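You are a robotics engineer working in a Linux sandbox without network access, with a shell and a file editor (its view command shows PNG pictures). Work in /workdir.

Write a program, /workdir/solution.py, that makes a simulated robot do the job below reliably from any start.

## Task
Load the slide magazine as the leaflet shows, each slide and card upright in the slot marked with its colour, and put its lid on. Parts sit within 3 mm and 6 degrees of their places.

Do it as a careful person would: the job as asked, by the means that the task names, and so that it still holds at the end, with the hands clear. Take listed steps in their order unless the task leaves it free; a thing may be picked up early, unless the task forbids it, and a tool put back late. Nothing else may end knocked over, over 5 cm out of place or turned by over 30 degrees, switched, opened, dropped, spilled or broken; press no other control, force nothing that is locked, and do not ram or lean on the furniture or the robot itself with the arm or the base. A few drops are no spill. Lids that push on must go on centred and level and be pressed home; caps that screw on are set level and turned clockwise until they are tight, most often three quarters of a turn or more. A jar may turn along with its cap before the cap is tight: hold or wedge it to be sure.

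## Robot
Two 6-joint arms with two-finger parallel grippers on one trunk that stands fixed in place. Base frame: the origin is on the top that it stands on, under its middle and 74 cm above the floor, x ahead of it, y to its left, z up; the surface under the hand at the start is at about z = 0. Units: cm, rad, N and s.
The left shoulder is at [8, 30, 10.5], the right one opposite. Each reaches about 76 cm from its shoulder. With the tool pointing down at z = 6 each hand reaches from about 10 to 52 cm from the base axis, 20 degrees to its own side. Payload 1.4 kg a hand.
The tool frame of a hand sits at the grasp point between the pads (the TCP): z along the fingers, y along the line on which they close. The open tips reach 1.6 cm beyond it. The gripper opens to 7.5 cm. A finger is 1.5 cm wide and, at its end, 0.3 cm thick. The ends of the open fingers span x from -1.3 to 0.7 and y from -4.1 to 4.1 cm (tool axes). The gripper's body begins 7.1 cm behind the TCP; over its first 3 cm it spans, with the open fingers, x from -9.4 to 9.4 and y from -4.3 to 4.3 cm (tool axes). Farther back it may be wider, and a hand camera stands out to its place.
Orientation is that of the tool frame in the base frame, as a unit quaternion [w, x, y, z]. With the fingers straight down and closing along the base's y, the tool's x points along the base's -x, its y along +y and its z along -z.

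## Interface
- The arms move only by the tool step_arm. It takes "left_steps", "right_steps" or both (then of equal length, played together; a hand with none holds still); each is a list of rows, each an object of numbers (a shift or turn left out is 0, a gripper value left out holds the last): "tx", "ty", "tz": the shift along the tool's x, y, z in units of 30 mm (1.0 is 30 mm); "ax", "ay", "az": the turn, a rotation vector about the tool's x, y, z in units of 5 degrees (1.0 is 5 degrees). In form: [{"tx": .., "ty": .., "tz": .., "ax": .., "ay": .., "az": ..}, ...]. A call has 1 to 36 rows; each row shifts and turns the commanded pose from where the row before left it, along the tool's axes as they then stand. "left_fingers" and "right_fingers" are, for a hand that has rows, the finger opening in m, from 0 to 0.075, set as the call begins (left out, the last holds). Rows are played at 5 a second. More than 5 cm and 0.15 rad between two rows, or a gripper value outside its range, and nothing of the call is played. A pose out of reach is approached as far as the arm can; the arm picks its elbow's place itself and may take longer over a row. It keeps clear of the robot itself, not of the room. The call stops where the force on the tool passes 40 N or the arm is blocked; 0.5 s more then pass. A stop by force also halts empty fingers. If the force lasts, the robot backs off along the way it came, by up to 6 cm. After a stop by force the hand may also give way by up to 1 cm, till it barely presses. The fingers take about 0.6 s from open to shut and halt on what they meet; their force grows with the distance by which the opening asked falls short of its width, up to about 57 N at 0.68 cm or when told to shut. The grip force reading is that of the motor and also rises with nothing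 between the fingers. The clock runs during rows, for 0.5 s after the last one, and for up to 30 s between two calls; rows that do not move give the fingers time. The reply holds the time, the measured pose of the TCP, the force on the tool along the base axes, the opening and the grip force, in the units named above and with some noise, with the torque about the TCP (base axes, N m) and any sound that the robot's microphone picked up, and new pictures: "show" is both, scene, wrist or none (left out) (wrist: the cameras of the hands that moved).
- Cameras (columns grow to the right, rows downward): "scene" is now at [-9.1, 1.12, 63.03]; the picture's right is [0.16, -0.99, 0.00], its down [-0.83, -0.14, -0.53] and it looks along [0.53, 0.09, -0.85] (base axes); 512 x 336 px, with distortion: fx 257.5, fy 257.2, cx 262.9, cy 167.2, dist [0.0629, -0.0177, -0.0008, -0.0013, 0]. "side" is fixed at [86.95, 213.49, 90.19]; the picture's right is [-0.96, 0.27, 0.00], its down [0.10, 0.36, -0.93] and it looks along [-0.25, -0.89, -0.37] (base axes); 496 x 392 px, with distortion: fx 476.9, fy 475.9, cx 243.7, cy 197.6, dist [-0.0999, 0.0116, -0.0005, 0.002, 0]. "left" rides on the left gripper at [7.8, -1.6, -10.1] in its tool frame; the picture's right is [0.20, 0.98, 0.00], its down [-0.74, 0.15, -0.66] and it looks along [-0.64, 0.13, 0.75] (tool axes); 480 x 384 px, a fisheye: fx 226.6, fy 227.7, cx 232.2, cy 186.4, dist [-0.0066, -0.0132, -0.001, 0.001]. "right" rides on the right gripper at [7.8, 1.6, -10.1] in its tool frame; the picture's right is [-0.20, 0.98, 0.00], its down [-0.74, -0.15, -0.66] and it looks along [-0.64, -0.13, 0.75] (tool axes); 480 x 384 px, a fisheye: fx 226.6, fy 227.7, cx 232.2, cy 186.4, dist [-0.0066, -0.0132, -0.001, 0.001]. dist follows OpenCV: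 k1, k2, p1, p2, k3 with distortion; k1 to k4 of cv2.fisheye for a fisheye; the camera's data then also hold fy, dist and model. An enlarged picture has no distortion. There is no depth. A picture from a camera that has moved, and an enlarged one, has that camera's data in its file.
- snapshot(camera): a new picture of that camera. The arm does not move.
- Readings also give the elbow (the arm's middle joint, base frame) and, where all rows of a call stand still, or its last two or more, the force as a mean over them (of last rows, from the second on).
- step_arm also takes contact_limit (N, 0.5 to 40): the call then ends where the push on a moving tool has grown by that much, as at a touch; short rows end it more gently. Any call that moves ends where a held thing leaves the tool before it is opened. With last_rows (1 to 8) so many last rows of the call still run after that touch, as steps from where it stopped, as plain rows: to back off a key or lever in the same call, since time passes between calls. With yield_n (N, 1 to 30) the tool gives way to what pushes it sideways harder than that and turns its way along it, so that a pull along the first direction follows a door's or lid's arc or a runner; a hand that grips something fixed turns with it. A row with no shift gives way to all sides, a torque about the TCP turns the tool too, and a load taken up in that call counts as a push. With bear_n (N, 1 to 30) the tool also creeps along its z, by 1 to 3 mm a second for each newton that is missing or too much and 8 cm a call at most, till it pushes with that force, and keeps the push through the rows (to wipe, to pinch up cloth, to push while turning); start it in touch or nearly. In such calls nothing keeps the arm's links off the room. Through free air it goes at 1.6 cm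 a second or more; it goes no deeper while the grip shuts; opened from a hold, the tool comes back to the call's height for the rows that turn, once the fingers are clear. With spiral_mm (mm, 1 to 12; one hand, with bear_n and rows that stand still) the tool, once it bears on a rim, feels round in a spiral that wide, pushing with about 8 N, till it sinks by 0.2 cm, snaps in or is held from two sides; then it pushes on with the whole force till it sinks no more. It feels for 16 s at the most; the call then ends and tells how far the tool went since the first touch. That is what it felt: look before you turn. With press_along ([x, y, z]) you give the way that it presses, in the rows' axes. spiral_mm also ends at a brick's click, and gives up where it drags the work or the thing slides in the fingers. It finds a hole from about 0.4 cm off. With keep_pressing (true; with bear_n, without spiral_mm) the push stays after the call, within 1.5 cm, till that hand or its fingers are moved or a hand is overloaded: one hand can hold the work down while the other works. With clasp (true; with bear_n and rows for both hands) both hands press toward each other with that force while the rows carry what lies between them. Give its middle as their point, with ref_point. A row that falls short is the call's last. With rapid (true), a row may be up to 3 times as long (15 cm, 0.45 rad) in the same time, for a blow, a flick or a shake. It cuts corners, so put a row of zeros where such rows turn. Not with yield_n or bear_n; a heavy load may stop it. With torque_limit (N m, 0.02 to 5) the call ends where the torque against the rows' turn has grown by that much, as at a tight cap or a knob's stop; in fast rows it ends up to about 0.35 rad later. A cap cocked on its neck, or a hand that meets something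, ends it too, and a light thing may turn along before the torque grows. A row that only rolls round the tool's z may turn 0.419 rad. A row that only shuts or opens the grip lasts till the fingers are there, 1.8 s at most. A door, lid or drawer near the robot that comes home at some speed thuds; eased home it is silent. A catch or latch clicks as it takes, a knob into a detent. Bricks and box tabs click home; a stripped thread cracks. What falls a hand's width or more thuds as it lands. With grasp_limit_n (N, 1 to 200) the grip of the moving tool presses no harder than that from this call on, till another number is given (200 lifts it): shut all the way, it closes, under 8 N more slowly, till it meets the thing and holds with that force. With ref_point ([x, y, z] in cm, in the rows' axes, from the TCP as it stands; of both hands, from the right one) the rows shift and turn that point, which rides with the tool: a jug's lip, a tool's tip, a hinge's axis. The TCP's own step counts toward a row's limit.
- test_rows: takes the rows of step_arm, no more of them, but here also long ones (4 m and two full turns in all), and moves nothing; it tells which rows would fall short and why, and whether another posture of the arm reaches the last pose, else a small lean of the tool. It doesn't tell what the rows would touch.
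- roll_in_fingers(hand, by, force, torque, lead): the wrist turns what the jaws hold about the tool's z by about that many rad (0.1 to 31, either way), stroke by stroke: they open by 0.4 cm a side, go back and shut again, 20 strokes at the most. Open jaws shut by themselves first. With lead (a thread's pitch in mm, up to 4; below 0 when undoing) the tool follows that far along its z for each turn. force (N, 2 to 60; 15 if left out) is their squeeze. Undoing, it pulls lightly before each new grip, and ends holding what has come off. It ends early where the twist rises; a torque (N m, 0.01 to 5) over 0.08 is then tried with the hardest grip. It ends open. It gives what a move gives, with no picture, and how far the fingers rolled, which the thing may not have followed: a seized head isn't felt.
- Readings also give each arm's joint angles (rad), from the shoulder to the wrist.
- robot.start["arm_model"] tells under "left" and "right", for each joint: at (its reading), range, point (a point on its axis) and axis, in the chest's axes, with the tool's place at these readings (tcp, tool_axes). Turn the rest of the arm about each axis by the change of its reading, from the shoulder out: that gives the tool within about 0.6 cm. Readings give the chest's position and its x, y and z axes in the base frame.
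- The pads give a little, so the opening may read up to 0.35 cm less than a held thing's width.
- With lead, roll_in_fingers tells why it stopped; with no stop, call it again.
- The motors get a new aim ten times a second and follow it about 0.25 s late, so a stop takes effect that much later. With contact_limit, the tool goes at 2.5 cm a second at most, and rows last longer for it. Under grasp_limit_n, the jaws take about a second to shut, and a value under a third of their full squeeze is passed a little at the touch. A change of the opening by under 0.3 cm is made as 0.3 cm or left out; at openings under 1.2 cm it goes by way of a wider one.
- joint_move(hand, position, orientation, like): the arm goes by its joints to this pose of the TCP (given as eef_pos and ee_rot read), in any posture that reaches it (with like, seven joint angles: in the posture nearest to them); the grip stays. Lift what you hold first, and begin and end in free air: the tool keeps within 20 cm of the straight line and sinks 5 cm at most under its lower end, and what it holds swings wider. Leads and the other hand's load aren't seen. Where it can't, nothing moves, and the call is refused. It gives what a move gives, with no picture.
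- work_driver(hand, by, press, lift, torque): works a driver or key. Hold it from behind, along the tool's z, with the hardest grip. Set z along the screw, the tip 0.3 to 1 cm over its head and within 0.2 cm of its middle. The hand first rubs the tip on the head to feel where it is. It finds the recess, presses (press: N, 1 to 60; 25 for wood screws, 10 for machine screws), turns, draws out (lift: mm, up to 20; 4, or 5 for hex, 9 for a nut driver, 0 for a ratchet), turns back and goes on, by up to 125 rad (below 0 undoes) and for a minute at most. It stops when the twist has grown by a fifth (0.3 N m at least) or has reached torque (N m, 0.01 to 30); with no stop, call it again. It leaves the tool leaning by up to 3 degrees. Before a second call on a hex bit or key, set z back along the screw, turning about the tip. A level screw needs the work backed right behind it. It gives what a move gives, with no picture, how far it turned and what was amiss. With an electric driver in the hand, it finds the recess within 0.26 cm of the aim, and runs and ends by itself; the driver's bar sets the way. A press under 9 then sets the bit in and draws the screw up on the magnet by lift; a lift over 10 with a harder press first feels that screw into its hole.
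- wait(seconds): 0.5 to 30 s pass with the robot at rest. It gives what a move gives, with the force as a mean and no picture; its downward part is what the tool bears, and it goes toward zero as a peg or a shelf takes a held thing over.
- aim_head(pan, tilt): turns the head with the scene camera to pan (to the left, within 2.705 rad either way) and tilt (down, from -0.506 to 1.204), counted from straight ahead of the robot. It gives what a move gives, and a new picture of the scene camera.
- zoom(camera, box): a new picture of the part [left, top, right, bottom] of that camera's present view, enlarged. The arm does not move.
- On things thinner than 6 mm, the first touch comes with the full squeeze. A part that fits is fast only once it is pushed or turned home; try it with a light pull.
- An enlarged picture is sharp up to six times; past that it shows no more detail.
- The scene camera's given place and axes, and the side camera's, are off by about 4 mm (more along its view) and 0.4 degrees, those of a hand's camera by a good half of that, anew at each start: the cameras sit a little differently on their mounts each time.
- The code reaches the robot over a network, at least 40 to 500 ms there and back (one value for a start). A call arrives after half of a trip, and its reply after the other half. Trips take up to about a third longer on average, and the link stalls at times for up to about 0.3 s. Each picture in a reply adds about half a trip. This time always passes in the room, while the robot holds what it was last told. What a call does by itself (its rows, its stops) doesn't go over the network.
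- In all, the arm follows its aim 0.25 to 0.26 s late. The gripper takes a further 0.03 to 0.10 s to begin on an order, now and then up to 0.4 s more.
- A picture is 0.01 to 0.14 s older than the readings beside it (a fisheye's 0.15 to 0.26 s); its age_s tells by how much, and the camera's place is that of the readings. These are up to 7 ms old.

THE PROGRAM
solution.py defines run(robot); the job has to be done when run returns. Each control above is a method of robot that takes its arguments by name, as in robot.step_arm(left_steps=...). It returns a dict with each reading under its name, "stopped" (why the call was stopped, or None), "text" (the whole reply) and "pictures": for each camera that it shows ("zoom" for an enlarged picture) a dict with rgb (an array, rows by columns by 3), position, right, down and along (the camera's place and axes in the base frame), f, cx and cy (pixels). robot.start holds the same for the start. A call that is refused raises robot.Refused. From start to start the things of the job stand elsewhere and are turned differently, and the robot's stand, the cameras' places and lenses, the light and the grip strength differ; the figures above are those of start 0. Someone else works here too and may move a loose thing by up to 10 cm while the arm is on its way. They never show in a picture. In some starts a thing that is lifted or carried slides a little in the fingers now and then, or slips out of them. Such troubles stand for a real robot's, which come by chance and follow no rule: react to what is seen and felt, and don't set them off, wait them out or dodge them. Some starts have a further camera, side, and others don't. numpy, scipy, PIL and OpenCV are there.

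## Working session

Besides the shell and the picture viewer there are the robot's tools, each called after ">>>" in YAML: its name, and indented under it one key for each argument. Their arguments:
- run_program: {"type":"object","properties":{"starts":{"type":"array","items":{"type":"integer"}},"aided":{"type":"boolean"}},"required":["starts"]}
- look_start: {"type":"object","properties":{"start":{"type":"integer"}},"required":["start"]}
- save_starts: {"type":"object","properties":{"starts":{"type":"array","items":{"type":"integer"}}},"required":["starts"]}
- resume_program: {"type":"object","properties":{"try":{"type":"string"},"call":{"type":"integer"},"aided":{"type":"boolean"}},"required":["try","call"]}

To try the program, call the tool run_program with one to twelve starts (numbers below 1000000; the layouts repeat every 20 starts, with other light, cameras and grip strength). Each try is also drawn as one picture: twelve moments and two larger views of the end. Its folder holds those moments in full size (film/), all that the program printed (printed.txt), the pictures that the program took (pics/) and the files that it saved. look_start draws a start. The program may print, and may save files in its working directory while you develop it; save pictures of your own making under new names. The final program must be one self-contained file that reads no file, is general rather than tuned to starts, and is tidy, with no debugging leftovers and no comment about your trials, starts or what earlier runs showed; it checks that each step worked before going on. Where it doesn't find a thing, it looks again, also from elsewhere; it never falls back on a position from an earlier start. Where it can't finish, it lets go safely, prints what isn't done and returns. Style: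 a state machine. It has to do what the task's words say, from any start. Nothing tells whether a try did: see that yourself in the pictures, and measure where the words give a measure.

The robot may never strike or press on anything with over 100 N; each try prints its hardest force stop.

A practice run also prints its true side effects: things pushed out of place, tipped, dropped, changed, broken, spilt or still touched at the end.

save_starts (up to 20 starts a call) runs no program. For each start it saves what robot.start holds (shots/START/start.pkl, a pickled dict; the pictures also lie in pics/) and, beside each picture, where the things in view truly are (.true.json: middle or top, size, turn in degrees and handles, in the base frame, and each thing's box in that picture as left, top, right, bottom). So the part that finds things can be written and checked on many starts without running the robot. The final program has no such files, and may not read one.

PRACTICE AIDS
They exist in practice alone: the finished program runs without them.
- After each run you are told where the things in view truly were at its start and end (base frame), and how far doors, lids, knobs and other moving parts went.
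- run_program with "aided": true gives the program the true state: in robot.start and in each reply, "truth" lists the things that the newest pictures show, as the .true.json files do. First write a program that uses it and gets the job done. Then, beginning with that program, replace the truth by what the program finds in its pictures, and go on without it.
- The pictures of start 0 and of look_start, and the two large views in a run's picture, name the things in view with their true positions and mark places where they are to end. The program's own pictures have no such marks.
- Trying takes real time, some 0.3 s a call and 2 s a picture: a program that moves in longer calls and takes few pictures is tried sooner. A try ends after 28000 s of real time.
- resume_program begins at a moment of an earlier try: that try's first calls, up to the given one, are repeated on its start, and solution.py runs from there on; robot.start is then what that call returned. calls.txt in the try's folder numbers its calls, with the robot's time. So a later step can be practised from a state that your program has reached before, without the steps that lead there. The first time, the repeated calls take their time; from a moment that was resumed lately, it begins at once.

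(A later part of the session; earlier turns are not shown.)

>>> run_program:
  starts: [4210,4312,4414,4515,4616,4718,4802,4906,5009,5111,5213,5317]

```text
start 4210: the program ran to its end; ended at 811 s after 426 calls; force stops 0; side effects: none; picture: runs/038_start4210/film.png
truly, at the start (base frame, cm): slide magazine middle [30.7, 31.5, 1.9], turned -131.0 degrees; index card middle [11.3, -2.3, 3.8], turned -133.0 degrees; yellow slide middle [22.3, 9.3, 3.3], turned -133.0 degrees; blue slide middle [16.8, 3.5, 3.3], turned -133.0 degrees; white slide middle [24.3, 1.9, 4.5], turned -133.0 degrees; red slide middle [70.4, 37.1, 4.5], turned -122.0 degrees; teal slide middle [29.8, 7.7, 4.5], turned -133.0 degrees; black slide middle [27.8, 15.1, 3.3], turned -133.0 degrees; index card middle [62.7, 37.2, 3.8], turned -122.0 degrees; orange slide middle [67.0, 44.0, 3.3], turned -122.0 degrees; purple slide middle [18.8, -3.9, 4.5], turned -133.0 degrees; green slide middle [58.5, 30.5, 3.3], turned -122.0 degrees; pink slide middle [61.9, 23.6, 4.5], turned -122.0 degrees; grey slide middle [66.2, 30.3, 4.5], turned -122.0 degrees; brown slide middle [54.2, 23.7, 3.3], turned -122.0 degrees; magazine lid middle [32.4, -13.6, 3.6], turned -72.0 degrees
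truly, at the end (base frame, cm): slide magazine middle [30.8, 31.4, 1.9], turned -131.0 degrees; index card middle [27.4, 34.3, 4.6], turned 49.0 degrees; yellow slide middle [28.0, 33.8, 4.1], turned 49.0 degrees; blue slide middle [28.6, 33.2, 4.1], turned 49.0 degrees; white slide middle [29.2, 32.8, 4.1], turned 49.0 degrees; red slide middle [29.9, 32.2, 4.1], turned -131.0 degrees; teal slide middle [30.4, 31.7, 4.1], turned 49.0 degrees; black slide middle [31.1, 31.2, 4.1], turned -131.0 degrees; index card middle [31.6, 30.7, 4.6], turned -131.0 degrees; orange slide middle [32.2, 30.2, 4.1], turned -131.0 degrees; purple slide middle [32.9, 29.7, 4.1], turned 49.0 degrees; green slide middle [33.5, 29.1, 4.1], turned -131.0 degrees; pink slide middle [34.0, 28.5, 4.1], turned -131.0 degrees; grey slide middle [34.6, 28.0, 4.1], turned -131.0 degrees; brown slide middle [35.2, 27.5, 4.1], turned -131.0 degrees; magazine lid middle [31.4, 30.9, 6.2], turned 50.0 degrees
The magazine is loaded and its lid is on.

start 4312: the program ran to its end; ended at 812 s after 424 calls; force stops 0; side effects: none; picture: runs/038_start4312/film.png
truly, at the start (base frame, cm): slide magazine middle [39.2, 17.7, 1.9], turned -130.0 degrees; index card middle [11.3, -8.4, 3.8], turned -123.0 degrees; yellow slide middle [20.1, 5.0, 3.3], turned -123.0 degrees; blue slide middle [15.7, -1.7, 3.3], turned -123.0 degrees; white slide middle [23.4, -2.0, 4.5], turned -123.0 degrees; red slide middle [62.0, 39.5, 4.5], turned -137.0 degrees; teal slide middle [27.8, 4.7, 4.5], turned -123.0 degrees; black slide middle [24.5, 11.7, 3.3], turned -123.0 degrees; index card middle [54.5, 41.6, 3.8], turned -137.0 degrees; orange slide middle [60.4, 47.1, 3.3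], turned -137.0 degrees; purple slide middle [19.0, -8.7, 4.5], turned -123.0 degrees; green slide middle [48.7, 36.2, 3.3], turned -137.0 degrees; pink slide middle [50.3, 28.6, 4.5], turned -137.0 degrees; grey slide middle [56.1, 34.1, 4.5], turned -137.0 degrees; brown slide middle [42.8, 30.7, 3.3], turned -137.0 degrees; magazine lid middle [26.5, -14.7, 3.6], turned 145.0 degrees
truly, at the end (base frame, cm): slide magazine middle [39.3, 17.7, 1.9], turned -130.0 degrees; index card middle [35.9, 20.6, 4.6], turned 50.0 degrees; yellow slide middle [36.5, 20.1, 4.1], turned 50.0 degrees; blue slide middle [37.1, 19.6, 4.1], turned 50.0 degrees; white slide middle [37.7, 19.1, 4.1], turned 50.0 degrees; red slide middle [38.3, 18.5, 4.1], turned -130.0 degrees; teal slide middle [38.9, 18.0, 4.1], turned 50.0 degrees; black slide middle [39.5, 17.5, 4.1], turned 50.0 degrees; index card middle [40.1, 17.0, 4.6], turned -130.0 degrees; orange slide middle [40.7, 16.5, 4.1], turned -130.0 degrees; purple slide middle [41.4, 16.0, 4.1], turned 50.0 degrees; green slide middle [42.0, 15.4, 4.1], turned -130.0 degrees; pink slide middle [42.6, 15.0, 4.1], turned -130.0 degrees; grey slide middle [43.2, 14.4, 4.1], turned -130.0 degrees; brown slide middle [43.8, 13.8, 4.1], turned -130.0 degrees; magazine lid middle [39.8, 17.2, 6.2], turned -130.0 degrees
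The magazine is loaded and its lid is on.

start 4414: the program ran to its end; ended at 825 s after 425 calls; force stops 0; side effects: none; picture: runs/038_start4414/film.png
truly, at the start (base frame, cm): slide magazine middle [43.5, 13.9, 1.9], turned -129.0 degrees; index card middle [10.4, -3.3, 3.8], turned -134.0 degrees; yellow slide middle [21.5, 8.1, 3.3], turned -134.0 degrees; blue slide middle [16.0, 2.4, 3.3], turned -134.0 degrees; white slide middle [23.5, 0.7, 4.5], turned -134.0 degrees; red slide middle [58.6, 44.4, 4.5], turned -113.0 degrees; teal slide middle [29.1, 6.4, 4.5], turned -134.0 degrees; black slide middle [27.1, 13.9, 3.3], turned -134.0 degrees; index card middle [50.9, 43.3, 3.8], turned -113.0 degrees; orange slide middle [54.1, 50.7, 3.3], turned -113.0 degrees; purple slide middle [17.9, -5.1, 4.5], turned -134.0 degrees; green slide middle [47.8, 36.0, 3.3], turned -113.0 degrees; pink slide middle [52.2, 29.7, 4.5], turned -113.0 degrees; grey slide middle [55.4, 37.0, 4.5], turned -113.0 degrees; brown slide middle [44.6, 28.7, 3.3], turned -113.0 degrees; magazine lid middle [36.0, -16.9, 3.6], turned 109.0 degrees
truly, at the end (base frame, cm): slide magazine middle [43.5, 13.9, 1.9], turned -129.0 degrees; index card middle [44.4, 13.2, 4.6], turned 51.0 degrees; yellow slide middle [40.6, 16.2, 4.1], turned 51.0 degrees; blue slide middle [41.2, 15.7, 4.1], turned 51.0 degrees; white slide middle [41.9, 15.2, 4.1], turned 51.0 degrees; red slide middle [42.5, 14.7, 4.1], turned -129.0 degrees; teal slide middle [43.1, 14.2, 4.1], turned -129.0 degrees; black slide middle [43.7, 13.7, 4.1], turned -129.0 degrees; index card middle [40.0, 16.7, 4.6], turned -130.0 degrees; orange slide middle [45.0, 12.7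, 4.1], turned -129.0 degrees; purple slide middle [45.6, 12.1, 4.1], turned 51.0 degrees; green slide middle [46.2, 11.6, 4.1], turned -129.0 degrees; pink slide middle [46.8, 11.1, 4.1], turned -129.0 degrees; grey slide middle [47.5, 10.7, 4.1], turned -129.0 degrees; brown slide middle [48.1, 10.1, 4.1], turned -129.0 degrees; magazine lid middle [44.1, 13.4, 6.2], turned -129.0 degrees
The magazine is loaded and its lid is on.

start 4515: the program ran to its end; ended at 907 s after 437 calls; force stops 0; side effects: none; picture: runs/038_start4515/film.png
truly, at the start (base frame, cm): slide magazine middle [39.7, 16.4, 1.9], turned -142.0 degrees; index card middle [10.8, -9.5, 3.8], turned -123.0 degrees; yellow slide middle [19.5, 4.0, 3.3], turned -123.0 degrees; blue slide middle [15.1, -2.8, 3.3], turned -123.0 degrees; white slide middle [22.9, -3.0, 4.5], turned -123.0 degrees; red slide middle [61.9, 42.8, 4.5], turned -121.0 degrees; teal slide middle [27.2, 3.8, 4.5], turned -123.0 degrees; black slide middle [23.8, 10.7, 3.3], turned -123.0 degrees; index card middle [54.2, 42.7, 3.8], turned -121.0 degrees; orange slide middle [58.3, 49.6, 3.3], turned -121.0 degrees; purple slide middle [18.5, -9.7, 4.5], turned -123.0 degrees; green slide middle [50.0, 35.9, 3.3], turned -121.0 degrees; pink slide middle [53.6, 29.1, 4.5], turned -121.0 degrees; grey slide middle [57.8, 35.9, 4.5], turned -121.0 degrees; brown slide middle [45.9, 29.0, 3.3], turned -121.0 degrees; magazine lid middle [31.9, -12.4, 3.6], turned -150.0 degrees
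truly, at the end (base frame, cm): slide magazine middle [39.7, 16.4, 1.9], turned -142.0 degrees; index card middle [40.4, 15.6, 4.6], turned 38.0 degrees; yellow slide middle [37.3, 19.3, 4.1], turned 38.0 degrees; blue slide middle [37.9, 18.7, 4.1], turned 38.0 degrees; white slide middle [38.4, 18.0, 4.1], turned 38.0 degrees; red slide middle [38.9, 17.4, 4.1], turned -141.0 degrees; teal slide middle [39.4, 16.8, 4.1], turned 38.0 degrees; black slide middle [39.8, 16.1, 4.1], turned 38.0 degrees; index card middle [36.9, 19.9, 4.6], turned -142.0 degrees; orange slide middle [40.9, 14.9, 4.1], turned -142.0 degrees; purple slide middle [41.3, 14.3, 4.1], turned 38.0 degrees; green slide middle [41.9, 13.6, 4.1], turned -142.0 degrees; pink slide middle [42.4, 13.0, 4.1], turned -141.0 degrees; grey slide middle [42.9, 12.4, 4.1], turned -142.0 degrees; brown slide middle [43.4, 11.7, 4.1], turned -141.0 degrees; magazine lid middle [40.1, 15.8, 6.2], turned -142.0 degrees
The magazine is loaded and its lid is on.

start 4616: the program ran to its end; ended at 841 s after 412 calls; force stops 0; side effects: none; picture: runs/038_start4616/film.png
truly, at the start (base frame, cm): slide magazine middle [37.9, 18.8, 1.9], turned -142.0 degrees; index card middle [12.0, -8.5, 3.8], turned -130.0 degrees; yellow slide middle [22.3, 3.8, 3.3], turned -130.0 degrees; blue slide middle [17.2, -2.3, 3.3], turned -130.0 degrees; white slide middle [24.8, -3.5, 4.5], turned -130.0 degrees; red slide middle [69.0, 35.7, 4.5], turned -123.0 degrees; teal slide middle [29.9, 2.7, 4.5], turned -130.0 degrees; black slide middle [27.4, 10.0, 3.3], turned -130.0 degrees; index card middle [61.3, 36.0, 3.8], turned -123.0 degrees; orange slide middle [65.7, 42.7, 3.3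], turned -123.0 degrees; purple slide middle [19.7, -9.6, 4.5], turned -130.0 degrees; green slide middle [56.9, 29.3, 3.3], turned -123.0 degrees; pink slide middle [60.2, 22.3, 4.5], turned -123.0 degrees; grey slide middle [64.6, 29.0, 4.5], turned -123.0 degrees; brown slide middle [52.5, 22.6, 3.3], turned -123.0 degrees; magazine lid middle [32.3, -16.2, 3.6], turned -175.0 degrees
truly, at the end (base frame, cm): slide magazine middle [37.9, 18.8, 1.9], turned -142.0 degrees; index card middle [38.5, 17.9, 4.6], turned 38.0 degrees; yellow slide middle [35.7, 21.7, 4.1], turned 38.0 degrees; blue slide middle [36.1, 21.0, 4.1], turned 38.0 degrees; white slide middle [36.5, 20.4, 4.1], turned 38.0 degrees; red slide middle [37.0, 19.7, 4.1], turned -142.0 degrees; teal slide middle [37.5, 19.1, 4.1], turned 38.0 degrees; black slide middle [38.1, 18.5, 4.1], turned 38.0 degrees; index card middle [35.2, 22.3, 4.6], turned -142.0 degrees; orange slide middle [39.0, 17.2, 4.1], turned -142.0 degrees; purple slide middle [39.6, 16.7, 4.1], turned 38.0 degrees; green slide middle [40.1, 16.0, 4.1], turned -142.0 degrees; pink slide middle [40.6, 15.4, 4.1], turned -142.0 degrees; grey slide middle [41.1, 14.8, 4.1], turned -142.0 degrees; brown slide middle [41.5, 14.0, 4.1], turned -142.0 degrees; magazine lid middle [38.3, 18.2, 6.2], turned -142.0 degrees
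The magazine is loaded and its lid is on.

start 4718: the program ran to its end; ended at 841 s after 468 calls; force stops 0; side effects: none; picture: runs/038_start4718/film.png
truly, at the start (base frame, cm): slide magazine middle [35.2, 13.1, 1.9], turned -137.0 degrees; index card middle [4.2, -7.8, 3.8], turned -134.0 degrees; yellow slide middle [15.3, 3.7, 3.3], turned -134.0 degrees; blue slide middle [9.7, -2.0, 3.3], turned -134.0 degrees; white slide middle [17.3, -3.7, 4.5], turned -134.0 degrees; red slide middle [54.5, 44.5, 4.5], turned -126.0 degrees; teal slide middle [22.8, 2.1, 4.5], turned -134.0 degrees; black slide middle [20.8, 9.5, 3.3], turned -134.0 degrees; index card middle [46.8, 45.1, 3.8], turned -126.0 degrees; orange slide middle [51.4, 51.6, 3.3], turned -126.0 degrees; purple slide middle [11.8, -9.5, 4.5], turned -134.0 degrees; green slide middle [42.1, 38.6, 3.3], turned -126.0 degrees; pink slide middle [45.1, 31.5, 4.5], turned -126.0 degrees; grey slide middle [49.8, 38.0, 4.5], turned -126.0 degrees; brown slide middle [37.4, 32.1, 3.3], turned -126.0 degrees; magazine lid middle [24.7, -15.4, 3.6], turned 79.0 degrees
truly, at the end (base frame, cm): slide magazine middle [35.2, 13.1, 1.9], turned -137.0 degrees; index card middle [36.0, 12.2, 4.6], turned 43.0 degrees; yellow slide middle [32.7, 15.7, 4.1], turned 43.0 degrees; blue slide middle [33.3, 15.1, 4.1], turned 43.0 degrees; white slide middle [33.8, 14.6, 4.1], turned 44.0 degrees; red slide middle [34.3, 14.0, 4.1], turned -137.0 degrees; teal slide middle [35.0, 13.5, 4.1], turned 43.0 degrees; black slide middle [35.4, 12.8, 4.1], turned 43.0 degrees; index card middle [32.2, 16.3, 4.6], turned -137.0 degrees; orange slide middle [36.6, 11.7, 4.1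], turned -137.0 degrees; purple slide middle [37.1, 11.1, 4.1], turned 43.0 degrees; green slide middle [37.7, 10.5, 4.1], turned -137.0 degrees; pink slide middle [38.2, 9.9, 4.1], turned -137.0 degrees; grey slide middle [38.7, 9.3, 4.1], turned -137.0 degrees; brown slide middle [39.3, 8.8, 4.1], turned -137.0 degrees; magazine lid middle [35.8, 12.6, 6.2], turned 43.0 degrees
Trouble: the card doesn't go in
The magazine is loaded and its lid is on.

start 4802: the program ran to its end; ended at 1024 s after 457 calls; force stops 0; side effects: none; picture: runs/038_start4802/film.png
truly, at the start (base frame, cm): slide magazine middle [23.0, 29.5, 1.9], turned -85.0 degrees; index card middle [9.4, -3.5, 3.8], turned -116.0 degrees; yellow slide middle [16.3, 11.0, 3.3], turned -116.0 degrees; blue slide middle [12.9, 3.8, 3.3], turned -116.0 degrees; white slide middle [20.5, 4.5, 4.5], turned -116.0 degrees; red slide middle [26.4, 59.6, 4.5], turned -118.0 degrees; teal slide middle [24.0, 11.7, 4.5], turned -116.0 degrees; black slide middle [19.8, 18.2, 3.3], turned -116.0 degrees; index card middle [18.7, 59.2, 3.8], turned -118.0 degrees; orange slide middle [22.4, 66.3, 3.3], turned -118.0 degrees; purple slide middle [17.1, -2.7, 4.5], turned -116.0 degrees; green slide middle [15.0, 52.1, 3.3], turned -118.0 degrees; pink slide middle [18.9, 45.5, 4.5], turned -118.0 degrees; grey slide middle [22.7, 52.6, 4.5], turned -118.0 degrees; brown slide middle [11.2, 45.0, 3.3], turned -118.0 degrees; magazine lid middle [38.9, 4.7, 3.6], turned -130.0 degrees
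truly, at the end (base frame, cm): slide magazine middle [23.0, 29.5, 1.9], turned -85.0 degrees; index card middle [24.1, 29.7, 4.6], turned -85.0 degrees; yellow slide middle [19.4, 29.2, 4.1], turned -85.0 degrees; blue slide middle [20.2, 29.3, 4.1], turned -85.0 degrees; white slide middle [21.0, 29.3, 4.1], turned -85.0 degrees; red slide middle [21.7, 29.5, 4.1], turned 95.0 degrees; teal slide middle [22.6, 29.4, 4.1], turned -85.0 degrees; black slide middle [23.4, 29.5, 4.1], turned -85.0 degrees; index card middle [18.6, 29.2, 4.6], turned 95.0 degrees; orange slide middle [24.9, 29.7, 4.1], turned 95.0 degrees; purple slide middle [25.7, 29.8, 4.1], turned -85.0 degrees; green slide middle [26.6, 29.9, 4.1], turned 95.0 degrees; pink slide middle [27.4, 29.9, 4.1], turned 95.0 degrees; grey slide middle [28.2, 29.9, 4.1], turned 95.0 degrees; brown slide middle [29.0, 30.1, 4.1], turned -85.0 degrees; magazine lid middle [23.7, 29.5, 6.2], turned -85.0 degrees
The magazine is loaded and its lid is on.

start 4906: the program ran to its end; ended at 885 s after 486 calls; force stops 0; side effects: none; picture: runs/038_start4906/film.png
truly, at the start (base frame, cm): slide magazine middle [40.2, 16.1, 1.9], turned -140.0 degrees; index card middle [12.5, -5.3, 3.8], turned -135.0 degrees; yellow slide middle [23.7, 6.1, 3.3], turned -135.0 degrees; blue slide middle [18.1, 0.4, 3.3], turned -135.0 degrees; white slide middle [25.6, -1.4, 4.5], turned -135.0 degrees; red slide middle [68.6, 37.3, 4.5], turned -136.0 degrees; teal slide middle [31.2, 4.2, 4.5], turned -135.0 degrees; black slide middle [29.4, 11.7, 3.3], turned -135.0 degrees; index card middle [61.1, 39.3, 3.8], turned -136.0 degrees; orange slide middle [66.9, 44.9, 3.3], turned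 -136.0 degrees; purple slide middle [20.0, -7.1, 4.5], turned -135.0 degrees; green slide middle [55.3, 33.8, 3.3], turned -136.0 degrees; pink slide middle [57.0, 26.3, 4.5], turned -136.0 degrees; grey slide middle [62.8, 31.8, 4.5], turned -136.0 degrees; brown slide middle [49.6, 28.3, 3.3], turned -136.0 degrees; magazine lid middle [32.3, -20.5, 3.6], turned -92.0 degrees
truly, at the end (base frame, cm): slide magazine middle [40.2, 16.0, 1.9], turned -140.0 degrees; index card middle [40.9, 15.1, 4.6], turned 40.0 degrees; yellow slide middle [37.8, 18.8, 4.1], turned 40.0 degrees; blue slide middle [38.4, 18.2, 4.1], turned 40.0 degrees; white slide middle [38.9, 17.6, 4.1], turned 40.0 degrees; red slide middle [39.4, 17.0, 4.1], turned -140.0 degrees; teal slide middle [39.9, 16.4, 4.1], turned 40.0 degrees; black slide middle [40.4, 15.7, 4.1], turned -140.0 degrees; index card middle [37.4, 19.4, 4.6], turned -140.0 degrees; orange slide middle [41.5, 14.5, 4.1], turned -140.0 degrees; purple slide middle [41.9, 13.9, 4.1], turned 40.0 degrees; green slide middle [42.5, 13.3, 4.1], turned -140.0 degrees; pink slide middle [43.0, 12.7, 4.1], turned -140.0 degrees; grey slide middle [43.6, 12.1, 4.1], turned -140.0 degrees; brown slide middle [44.0, 11.4, 4.1], turned -140.0 degrees; magazine lid middle [40.7, 15.4, 6.2], turned 40.0 degrees
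Trouble: the purple slide doesn't go in
The magazine is loaded and its lid is on.

start 5009: the program ran to its end; ended at 1527 s after 688 calls; force stops 0; side effects: none; picture: runs/038_start5009/film.png
truly, at the start (base frame, cm): slide magazine middle [42.5, -14.6, 1.9], turned -53.0 degrees; index card middle [66.2, -44.3, 3.8], turned -49.0 degrees; yellow slide middle [55.7, -32.2, 3.3], turned -49.0 degrees; blue slide middle [61.0, -38.2, 3.3], turned -49.0 degrees; white slide middle [63.3, -30.9, 4.5], turned -49.0 degrees; red slide middle [16.3, 6.8, 4.5], turned -32.0 degrees; teal slide middle [58.1, -24.8, 4.5], turned -49.0 degrees; black slide middle [50.5, -26.1, 3.3], turned -49.0 degrees; index card middle [16.3, -0.9, 3.8], turned -32.0 degrees; orange slide middle [9.5, 3.3, 3.3], turned -32.0 degrees; purple slide middle [68.6, -36.9, 4.5], turned -49.0 degrees; green slide middle [23.1, -5.1, 3.3], turned -32.0 degrees; pink slide middle [30.0, -1.6, 4.5], turned -32.0 degrees; grey slide middle [23.2, 2.6, 4.5], turned -32.0 degrees; brown slide middle [29.9, -9.3, 3.3], turned -32.0 degrees; magazine lid middle [44.7, -38.8, 3.6], turned -141.0 degrees
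truly, at the end (base frame, cm): slide magazine middle [42.5, -14.5, 1.9], turned -53.0 degrees; index card middle [43.4, -13.9, 4.6], turned -53.0 degrees; yellow slide middle [39.6, -16.7, 4.1], turned -53.0 degrees; blue slide middle [40.2, -16.3, 4.1], turned -53.0 degrees; white slide middle [40.8, -15.7, 4.1], turned -53.0 degrees; red slide middle [41.5, -15.3, 4.1], turned 127.0 degrees; teal slide middle [42.1, -14.7, 4.1], turned -53.0 degrees; black slide middle [42.7, -14.3, 4.1], turned -53.0 degrees; index card middle [39.0, -17.2, 4.6], turned 127.0 degrees; orange slide middle [44.0, -13.3, 4.1], turned 127.0 degrees; purple slide middle [44.6, -12.9, 4.1], turned -53.0 degrees; green slide middle [45.3, -12.4, 4.1], turned 127.0 degrees; pink slide middle [46.0, -11.9, 4.1], turned -53.0 degrees; grey slide middle [46.6, -11.5, 4.1], turned 127.0 degrees; brown slide middle [47.2, -11.0, 4.1], turned -53.0 degrees; magazine lid middle [43.0, -14.0, 6.2], turned -53.0 degrees
Trouble: the right arm was stopped: stopped in row 20 (right hand): the arm was blocked (hand on something outside); the commanded pose is now the measured one
Trouble: the right arm was stopped: stopped in row 13 (right hand): the arm was blocked (hand on something outside); the commanded pose is now the measured one
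Trouble: the right arm was stopped: stopped in row 13 (right hand): the arm was blocked (hand on something outside); the commanded pose is now the measured one
Trouble: the right arm was stopped: stopped in row 13 (right hand): the arm was blocked (hand on something outside); the commanded pose is now the measured one
Trouble: the right arm was stopped: stopped in row 13 (right hand): the arm was blocked (hand on something outside); the commanded pose is now the measured one
Trouble: the right arm was stopped: stopped in row 13 (right hand): the arm was blocked (hand on something outside); the commanded pose is now the measured one
Trouble: the right arm was stopped: stopped in row 4 (right hand): the arm was blocked (hand on something outside); the commanded pose is now the measured one
Trouble: the right arm was stopped: stopped in row 7 (right hand): the arm was blocked (hand on something outside); the commanded pose is now the measured one
Trouble: the right arm was stopped: stopped in row 7 (right hand): the arm was blocked (hand on something outside); the commanded pose is now the measured one
Trouble: the right arm was stopped: stopped in row 13 (right hand): the held thing left the tool; the commanded pose is now the measured one
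The magazine is loaded and its lid is on.

start 5111: the program ran to its end; ended at 770 s after 420 calls; force stops 0; side effects: none; picture: runs/038_start5111/film.png
truly, at the start (base frame, cm): slide magazine middle [39.3, 17.6, 1.9], turned -130.0 degrees; index card middle [8.1, -7.2, 3.8], turned -129.0 degrees; yellow slide middle [18.2, 5.2, 3.3], turned -129.0 degrees; blue slide middle [13.1, -1.0, 3.3], turned -129.0 degrees; white slide middle [20.8, -2.1, 4.5], turned -129.0 degrees; red slide middle [70.1, 31.7, 4.5], turned -145.0 degrees; teal slide middle [25.8, 4.1, 4.5], turned -129.0 degrees; black slide middle [23.2, 11.4, 3.3], turned -129.0 degrees; index card middle [63.0, 34.8, 3.8], turned -145.0 degrees; orange slide middle [69.6, 39.4, 3.3], turned -145.0 degrees; purple slide middle [15.7, -8.3, 4.5], turned -129.0 degrees; green slide middle [56.4, 30.3, 3.3], turned -145.0 degrees; pink slide middle [56.9, 22.6, 4.5], turned -145.0 degrees; grey slide middle [63.5, 27.1, 4.5], turned -145.0 degrees; brown slide middle [49.9, 25.7, 3.3], turned -145.0 degrees; magazine lid middle [33.6, -14.1, 3.6], turned -21.0 degrees
truly, at the end (base frame, cm): slide magazine middle [39.3, 17.5, 1.9], turned -130.0 degrees; index card middle [40.2, 16.8, 4.6], turned 50.0 degrees; yellow slide middle [36.6, 19.9, 4.1], turned 51.0 degrees; blue slide middle [37.1, 19.3, 4.1], turned 50.0 degrees; white slide middle [37.7, 18.9, 4.1], turned 50.0 degrees; red slide middle [38.4, 18.4, 4.1], turned -130.0 degrees; teal slide middle [39.0, 17.9, 4.1], turned 50.0 degrees; black slide middle [39.6, 17.4, 4.1], turned 50.0 degrees; index card middle [35.9, 20.4, 4.6], turned -130.0 degrees; orange slide middle [40.8, 16.3, 4.1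], turned -130.0 degrees; purple slide middle [41.4, 15.8, 4.1], turned 50.0 degrees; green slide middle [42.1, 15.3, 4.1], turned -130.0 degrees; pink slide middle [42.6, 14.7, 4.1], turned -130.0 degrees; grey slide middle [43.3, 14.3, 4.1], turned -130.0 degrees; brown slide middle [43.9, 13.7, 4.1], turned -130.0 degrees; magazine lid middle [39.9, 17.1, 6.2], turned 50.0 degrees
The magazine is loaded and its lid is on.

start 5213: the program ran to its end; ended at 1202 s after 564 calls; force stops 0; side effects: none; picture: runs/038_start5213/film.png
truly, at the start (base frame, cm): slide magazine middle [13.7, -5.4, 1.9], turned 178.0 degrees; index card middle [25.8, -40.4, 3.8], turned -89.0 degrees; yellow slide middle [25.4, -24.4, 3.3], turned -89.0 degrees; blue slide middle [25.6, -32.4, 3.3], turned -89.0 degrees; white slide middle [32.1, -28.3, 4.5], turned -89.0 degrees; red slide middle [37.0, 25.8, 4.5], turned -111.0 degrees; teal slide middle [31.9, -20.3, 4.5], turned -89.0 degrees; black slide middle [25.2, -16.4, 3.3], turned -89.0 degrees; index card middle [29.4, 24.5, 3.8], turned -111.0 degrees; orange slide middle [32.3, 31.9, 3.3], turned -111.0 degrees; purple slide middle [32.3, -36.3, 4.5], turned -89.0 degrees; green slide middle [26.5, 17.0, 3.3], turned -111.0 degrees; pink slide middle [31.2, 10.9, 4.5], turned -111.0 degrees; grey slide middle [34.1, 18.3, 4.5], turned -111.0 degrees; brown slide middle [23.6, 9.5, 3.3], turned -111.0 degrees; magazine lid middle [49.8, -41.4, 3.6], turned -84.0 degrees
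truly, at the end (base frame, cm): slide magazine middle [13.7, -5.4, 1.9], turned 178.0 degrees; index card middle [13.8, -1.0, 4.6], turned -2.0 degrees; yellow slide middle [13.7, -1.7, 4.1], turned 178.0 degrees; blue slide middle [13.8, -2.6, 4.1], turned -2.0 degrees; white slide middle [13.8, -3.4, 4.1], turned -2.0 degrees; red slide middle [13.7, -4.2, 4.1], turned 178.0 degrees; teal slide middle [13.6, -5.0, 4.1], turned 178.0 degrees; black slide middle [13.6, -5.8, 4.1], turned -2.0 degrees; index card middle [13.6, -6.5, 4.6], turned 178.0 degrees; orange slide middle [13.6, -7.3, 4.1], turned 178.0 degrees; purple slide middle [13.5, -8.1, 4.1], turned -2.0 degrees; green slide middle [13.5, -8.9, 4.1], turned 178.0 degrees; pink slide middle [13.6, -9.8, 4.1], turned -2.0 degrees; grey slide middle [13.5, -10.6, 4.1], turned 178.0 degrees; brown slide middle [13.5, -11.3, 4.1], turned 178.0 degrees; magazine lid middle [13.6, -6.2, 6.2], turned -2.0 degrees
Trouble: the pink slide has landed on the slides
Trouble: the right arm was stopped: stopped in row 14 (right hand): the held thing left the tool; the commanded pose is now the measured one
Trouble: the card doesn't go in
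The magazine is loaded and its lid is on.

start 5317: the program ran to its end; ended at 966 s after 488 calls; force stops 0; side effects: none; picture: runs/038_start5317/film.png
truly, at the start (base frame, cm): slide magazine middle [20.0, -20.9, 1.9], turned -138.0 degrees; index card middle [61.3, -46.8, 3.8], turned -16.0 degrees; yellow slide middle [45.9, -42.4, 3.3], turned -16.0 degrees; blue slide middle [53.6, -44.6, 3.3], turned -16.0 degrees; white slide middle [51.6, -37.2, 4.5], turned -16.0 degrees; red slide middle [20.7, 3.5, 4.5], turned -31.0 degrees; teal slide middle [43.9, -35.0, 4.5], turned -16.0 degrees; black slide middle [38.3, -40.2, 3.3], turned -16.0 degrees; index card middle [20.8, -4.2, 3.8], turned -31.0 degrees; orange slide middle [13.9, -0.2, 3.3], turned -31.0 degrees; purple slide middle [59.3, -39.4, 4.5], turned -16.0 degrees; green slide middle [27.7, -8.3, 3.3], turned -31.0 degrees; pink slide middle [34.5, -4.7, 4.5], turned -31.0 degrees; grey slide middle [27.6, -0.6, 4.5], turned -31.0 degrees; brown slide middle [34.6, -12.4, 3.3], turned -31.0 degrees; magazine lid middle [74.1, -30.0, 3.6], turned 86.0 degrees
truly, at the end (base frame, cm): slide magazine middle [20.0, -20.9, 1.9], turned -138.0 degrees; index card middle [20.8, -21.8, 4.6], turned 42.0 degrees; yellow slide middle [17.5, -18.2, 4.1], turned 42.0 degrees; blue slide middle [18.1, -18.8, 4.1], turned 42.0 degrees; white slide middle [18.6, -19.4, 4.1], turned -138.0 degrees; red slide middle [19.1, -20.0, 4.1], turned 42.0 degrees; teal slide middle [19.6, -20.6, 4.1], turned -138.0 degrees; black slide middle [20.2, -21.2, 4.1], turned 42.0 degrees; index card middle [17.0, -17.6, 4.6], turned 42.0 degrees; orange slide middle [21.2, -22.4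, 4.1], turned 42.0 degrees; purple slide middle [21.8, -23.0, 4.1], turned 42.0 degrees; green slide middle [22.4, -23.5, 4.1], turned -138.0 degrees; pink slide middle [22.9, -24.1, 4.1], turned -138.0 degrees; grey slide middle [23.4, -24.8, 4.1], turned -138.0 degrees; brown slide middle [23.9, -25.4, 4.1], turned 42.0 degrees; magazine lid middle [20.5, -21.5, 6.2], turned 42.0 degrees
Trouble: the lid has moved
The magazine is loaded and its lid is on.
```

```bash
cd /workdir/dev; cat /tmp/fuzz.txt | cut -c1-260; cat show.sh; ls ../runs/038_start5009; grep -n "STOPPED\|PRINT" ../runs/038_start5009/log.txt | cut -c1-150; grep -n "PRINT" ../runs/038_start{5213,4718,4906,5317}/log.txt | cut -c1-170
```

```text
0 17 0.01 8 troubles, held=[False, False] tap=0 retr=1 offer=2  | The magazine is loaded and its
1 13 0.03 15 troubles, held=[False, False] tap=0 retr=2 offer=2  | The magazine is loaded and its
2 2 0.06 20 troubles, held=[False, False] tap=1 retr=2 offer=1 ["the magazine isn't where it was", 'the teal slide has left the fingers'] | Not in place: teal slide, red 
3 10 0.01 3 troubles, held=[False, False] tap=0 retr=0 offer=0  | The magazine is loaded and its
4 14 0.03 20 troubles, held=[False, False] tap=0 retr=1 offer=4 ['no', 'the fingers missed the card'] | Not in place: card, lid
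5 0 0.06 20 troubles, held=[False, False] tap=0 retr=1 offer=1 ['the fingers missed the card', 'no'] | Not in place: black slide, tea
6 9 0.01 6 troubles, held=[False, False] tap=1 retr=1 offer=3  | The magazine is loaded and its
7 17 0.03 14 troubles, held=[False, False] tap=2 retr=1 offer=0  | The magazine is loaded and its
8 4 0.06 20 troubles, held=[False, False] tap=0 retr=1 offer=1 ["the magazine isn't where it was", 'no'] | Not in place: white slide, blu
9 16 0.01 2 troubles, held=[False, False] tap=0 retr=0 offer=0  | The magazine is loaded and its
10 17 0.03 7 troubles, held=[False, False] tap=1 retr=0 offer=0  | The magazine is loaded and its
11 13 0.06 16 troubles, held=[False, False] tap=1 retr=0 offer=0  | The magazine is loaded and its
12 2 0.01 2 troubles, held=[False, False] tap=0 retr=0 offer=0  | The magazine is loaded and its
13 10 0.03 13 troubles, held=[False, False] tap=0 retr=0 offer=0  | The magazine is loaded and its
14 14 0.06 20 troubles, held=[False, False] tap=1 retr=1 offer=2 ['no', "the magazine isn't where it was"] | Not in place: blue slide, yell
15 0 0.01 4 troubles, held=[False, False] tap=1 retr=1 offer=0  | The magazine is loaded and its
16 9 0.03 8 troubles, held=[False, False] tap=1 retr=1 offer=1  | The magazine is loaded and its
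17 17 0.06 20 troubles, held=[False, False] tap=1 retr=0 offer=0 ['no', "the blue slide isn't where it was"] | Not in place: blue slide, yell
18 4 0.01 6 troubles, held=[False, False] tap=0 retr=1 offer=0  | The magazine is loaded and its
19 16 0.03 9 troubles, held=[False, False] tap=0 retr=0 offer=0  | The magazine is loaded and its
#!/bin/bash
# show.sh run start from to [exclude]
awk -F'[][ ]' -v a=$3 -v b=$4 '$2>=a && $2<=b' /workdir/runs/$(printf %03d $1)_start$2/log.txt | grep -v -E "route|creep${5:+|$5}" | sed 's/  */ /g; s/ sd=.*x2/ x2/; s/ lag .*\] \[/ [/; s/\[ /[/g' | cut -c1-${W:-140}
calls.txt
cp
film
film.png
fits
log.txt
pics
printed.txt
solution.py
268:[192 418s] STOPPED step_arm stopped in row 20 (right hand): the arm was blocked (hand on something outside); the commanded pose is now the measure
269:[192 418s] PRINT Trouble: the right arm was stopped: stopped in row 20 (right hand): the arm was blocked (hand on something outside); the commande
289:[203 447s] STOPPED step_arm stopped in row 13 (right hand): the arm was blocked (hand on something outside); the commanded pose is now the measure
290:[203 447s] PRINT Trouble: the right arm was stopped: stopped in row 13 (right hand): the arm was blocked (hand on something outside); the commande
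310:[214 477s] STOPPED step_arm stopped in row 13 (right hand): the arm was blocked (hand on something outside); the commanded pose is now the measure
311:[214 477s] PRINT Trouble: the right arm was stopped: stopped in row 13 (right hand): the arm was blocked (hand on something outside); the commande
331:[225 506s] STOPPED step_arm stopped in row 13 (right hand): the arm was blocked (hand on something outside); the commanded pose is now the measure
332:[225 506s] PRINT Trouble: the right arm was stopped: stopped in row 13 (right hand): the arm was blocked (hand on something outside); the commande
352:[236 536s] STOPPED step_arm stopped in row 13 (right hand): the arm was blocked (hand on something outside); the commanded pose is now the measure
353:[236 536s] PRINT Trouble: the right arm was stopped: stopped in row 13 (right hand): the arm was blocked (hand on something outside); the commande
373:[247 566s] STOPPED step_arm stopped in row 13 (right hand): the arm was blocked (hand on something outside); the commanded pose is now the measure
374:[247 566s] PRINT Trouble: the right arm was stopped: stopped in row 13 (right hand): the arm was blocked (hand on something outside); the commande
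399:[262 600s] STOPPED step_arm stopped in row 4 (right hand): the arm was blocked (hand on something outside); the commanded pose is now the measured
400:[262 600s] PRINT Trouble: the right arm was stopped: stopped in row 4 (right hand): the arm was blocked (hand on something outside); the commanded
429:[280 641s] STOPPED step_arm stopped in row 7 (right hand): the arm was blocked (hand on something outside); the commanded pose is now the measured
430:[280 641s] PRINT Trouble: the right arm was stopped: stopped in row 7 (right hand): the arm was blocked (hand on something outside); the commanded
459:[298 682s] STOPPED step_arm stopped in row 7 (right hand): the arm was blocked (hand on something outside); the commanded pose is now the measured
460:[298 682s] PRINT Trouble: the right arm was stopped: stopped in row 7 (right hand): the arm was blocked (hand on something outside); the commanded
463:[301 691s] STOPPED step_arm stopped in row 13 (right hand): the held thing left the tool; the commanded pose is now the measured one
465:[301 691s] PRINT Trouble: the right arm was stopped: stopped in row 13 (right hand): the held thing left the tool; the commanded pose is now the m
1052:[688 1527s] PRINT The magazine is loaded and its lid is on.
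../runs/038_start5213/log.txt:122:[89 201s] PRINT Trouble: the pink slide has landed on the slides
../runs/038_start5213/log.txt:139:[97 225s] PRINT Trouble: the right arm was stopped: stopped in row 14 (right hand): the held thing left the tool; the commanded pose is 
../runs/038_start5213/log.txt:459:[311 709s] PRINT Trouble: the card doesn't go in
../runs/038_start5213/log.txt:847:[564 1202s] PRINT The magazine is loaded and its lid is on.
../runs/038_start4718/log.txt:636:[411 749s] PRINT Trouble: the card doesn't go in
../runs/038_start4718/log.txt:719:[468 840s] PRINT The magazine is loaded and its lid is on.
../runs/038_start4906/log.txt:280:[194 352s] PRINT Trouble: the purple slide doesn't go in
../runs/038_start4906/log.txt:755:[486 885s] PRINT The magazine is loaded and its lid is on.
../runs/038_start5317/log.txt:628:[418 816s] PRINT Trouble: the lid has moved
../runs/038_start5317/log.txt:716:[488 966s] PRINT The magazine is loaded and its lid is on.
```

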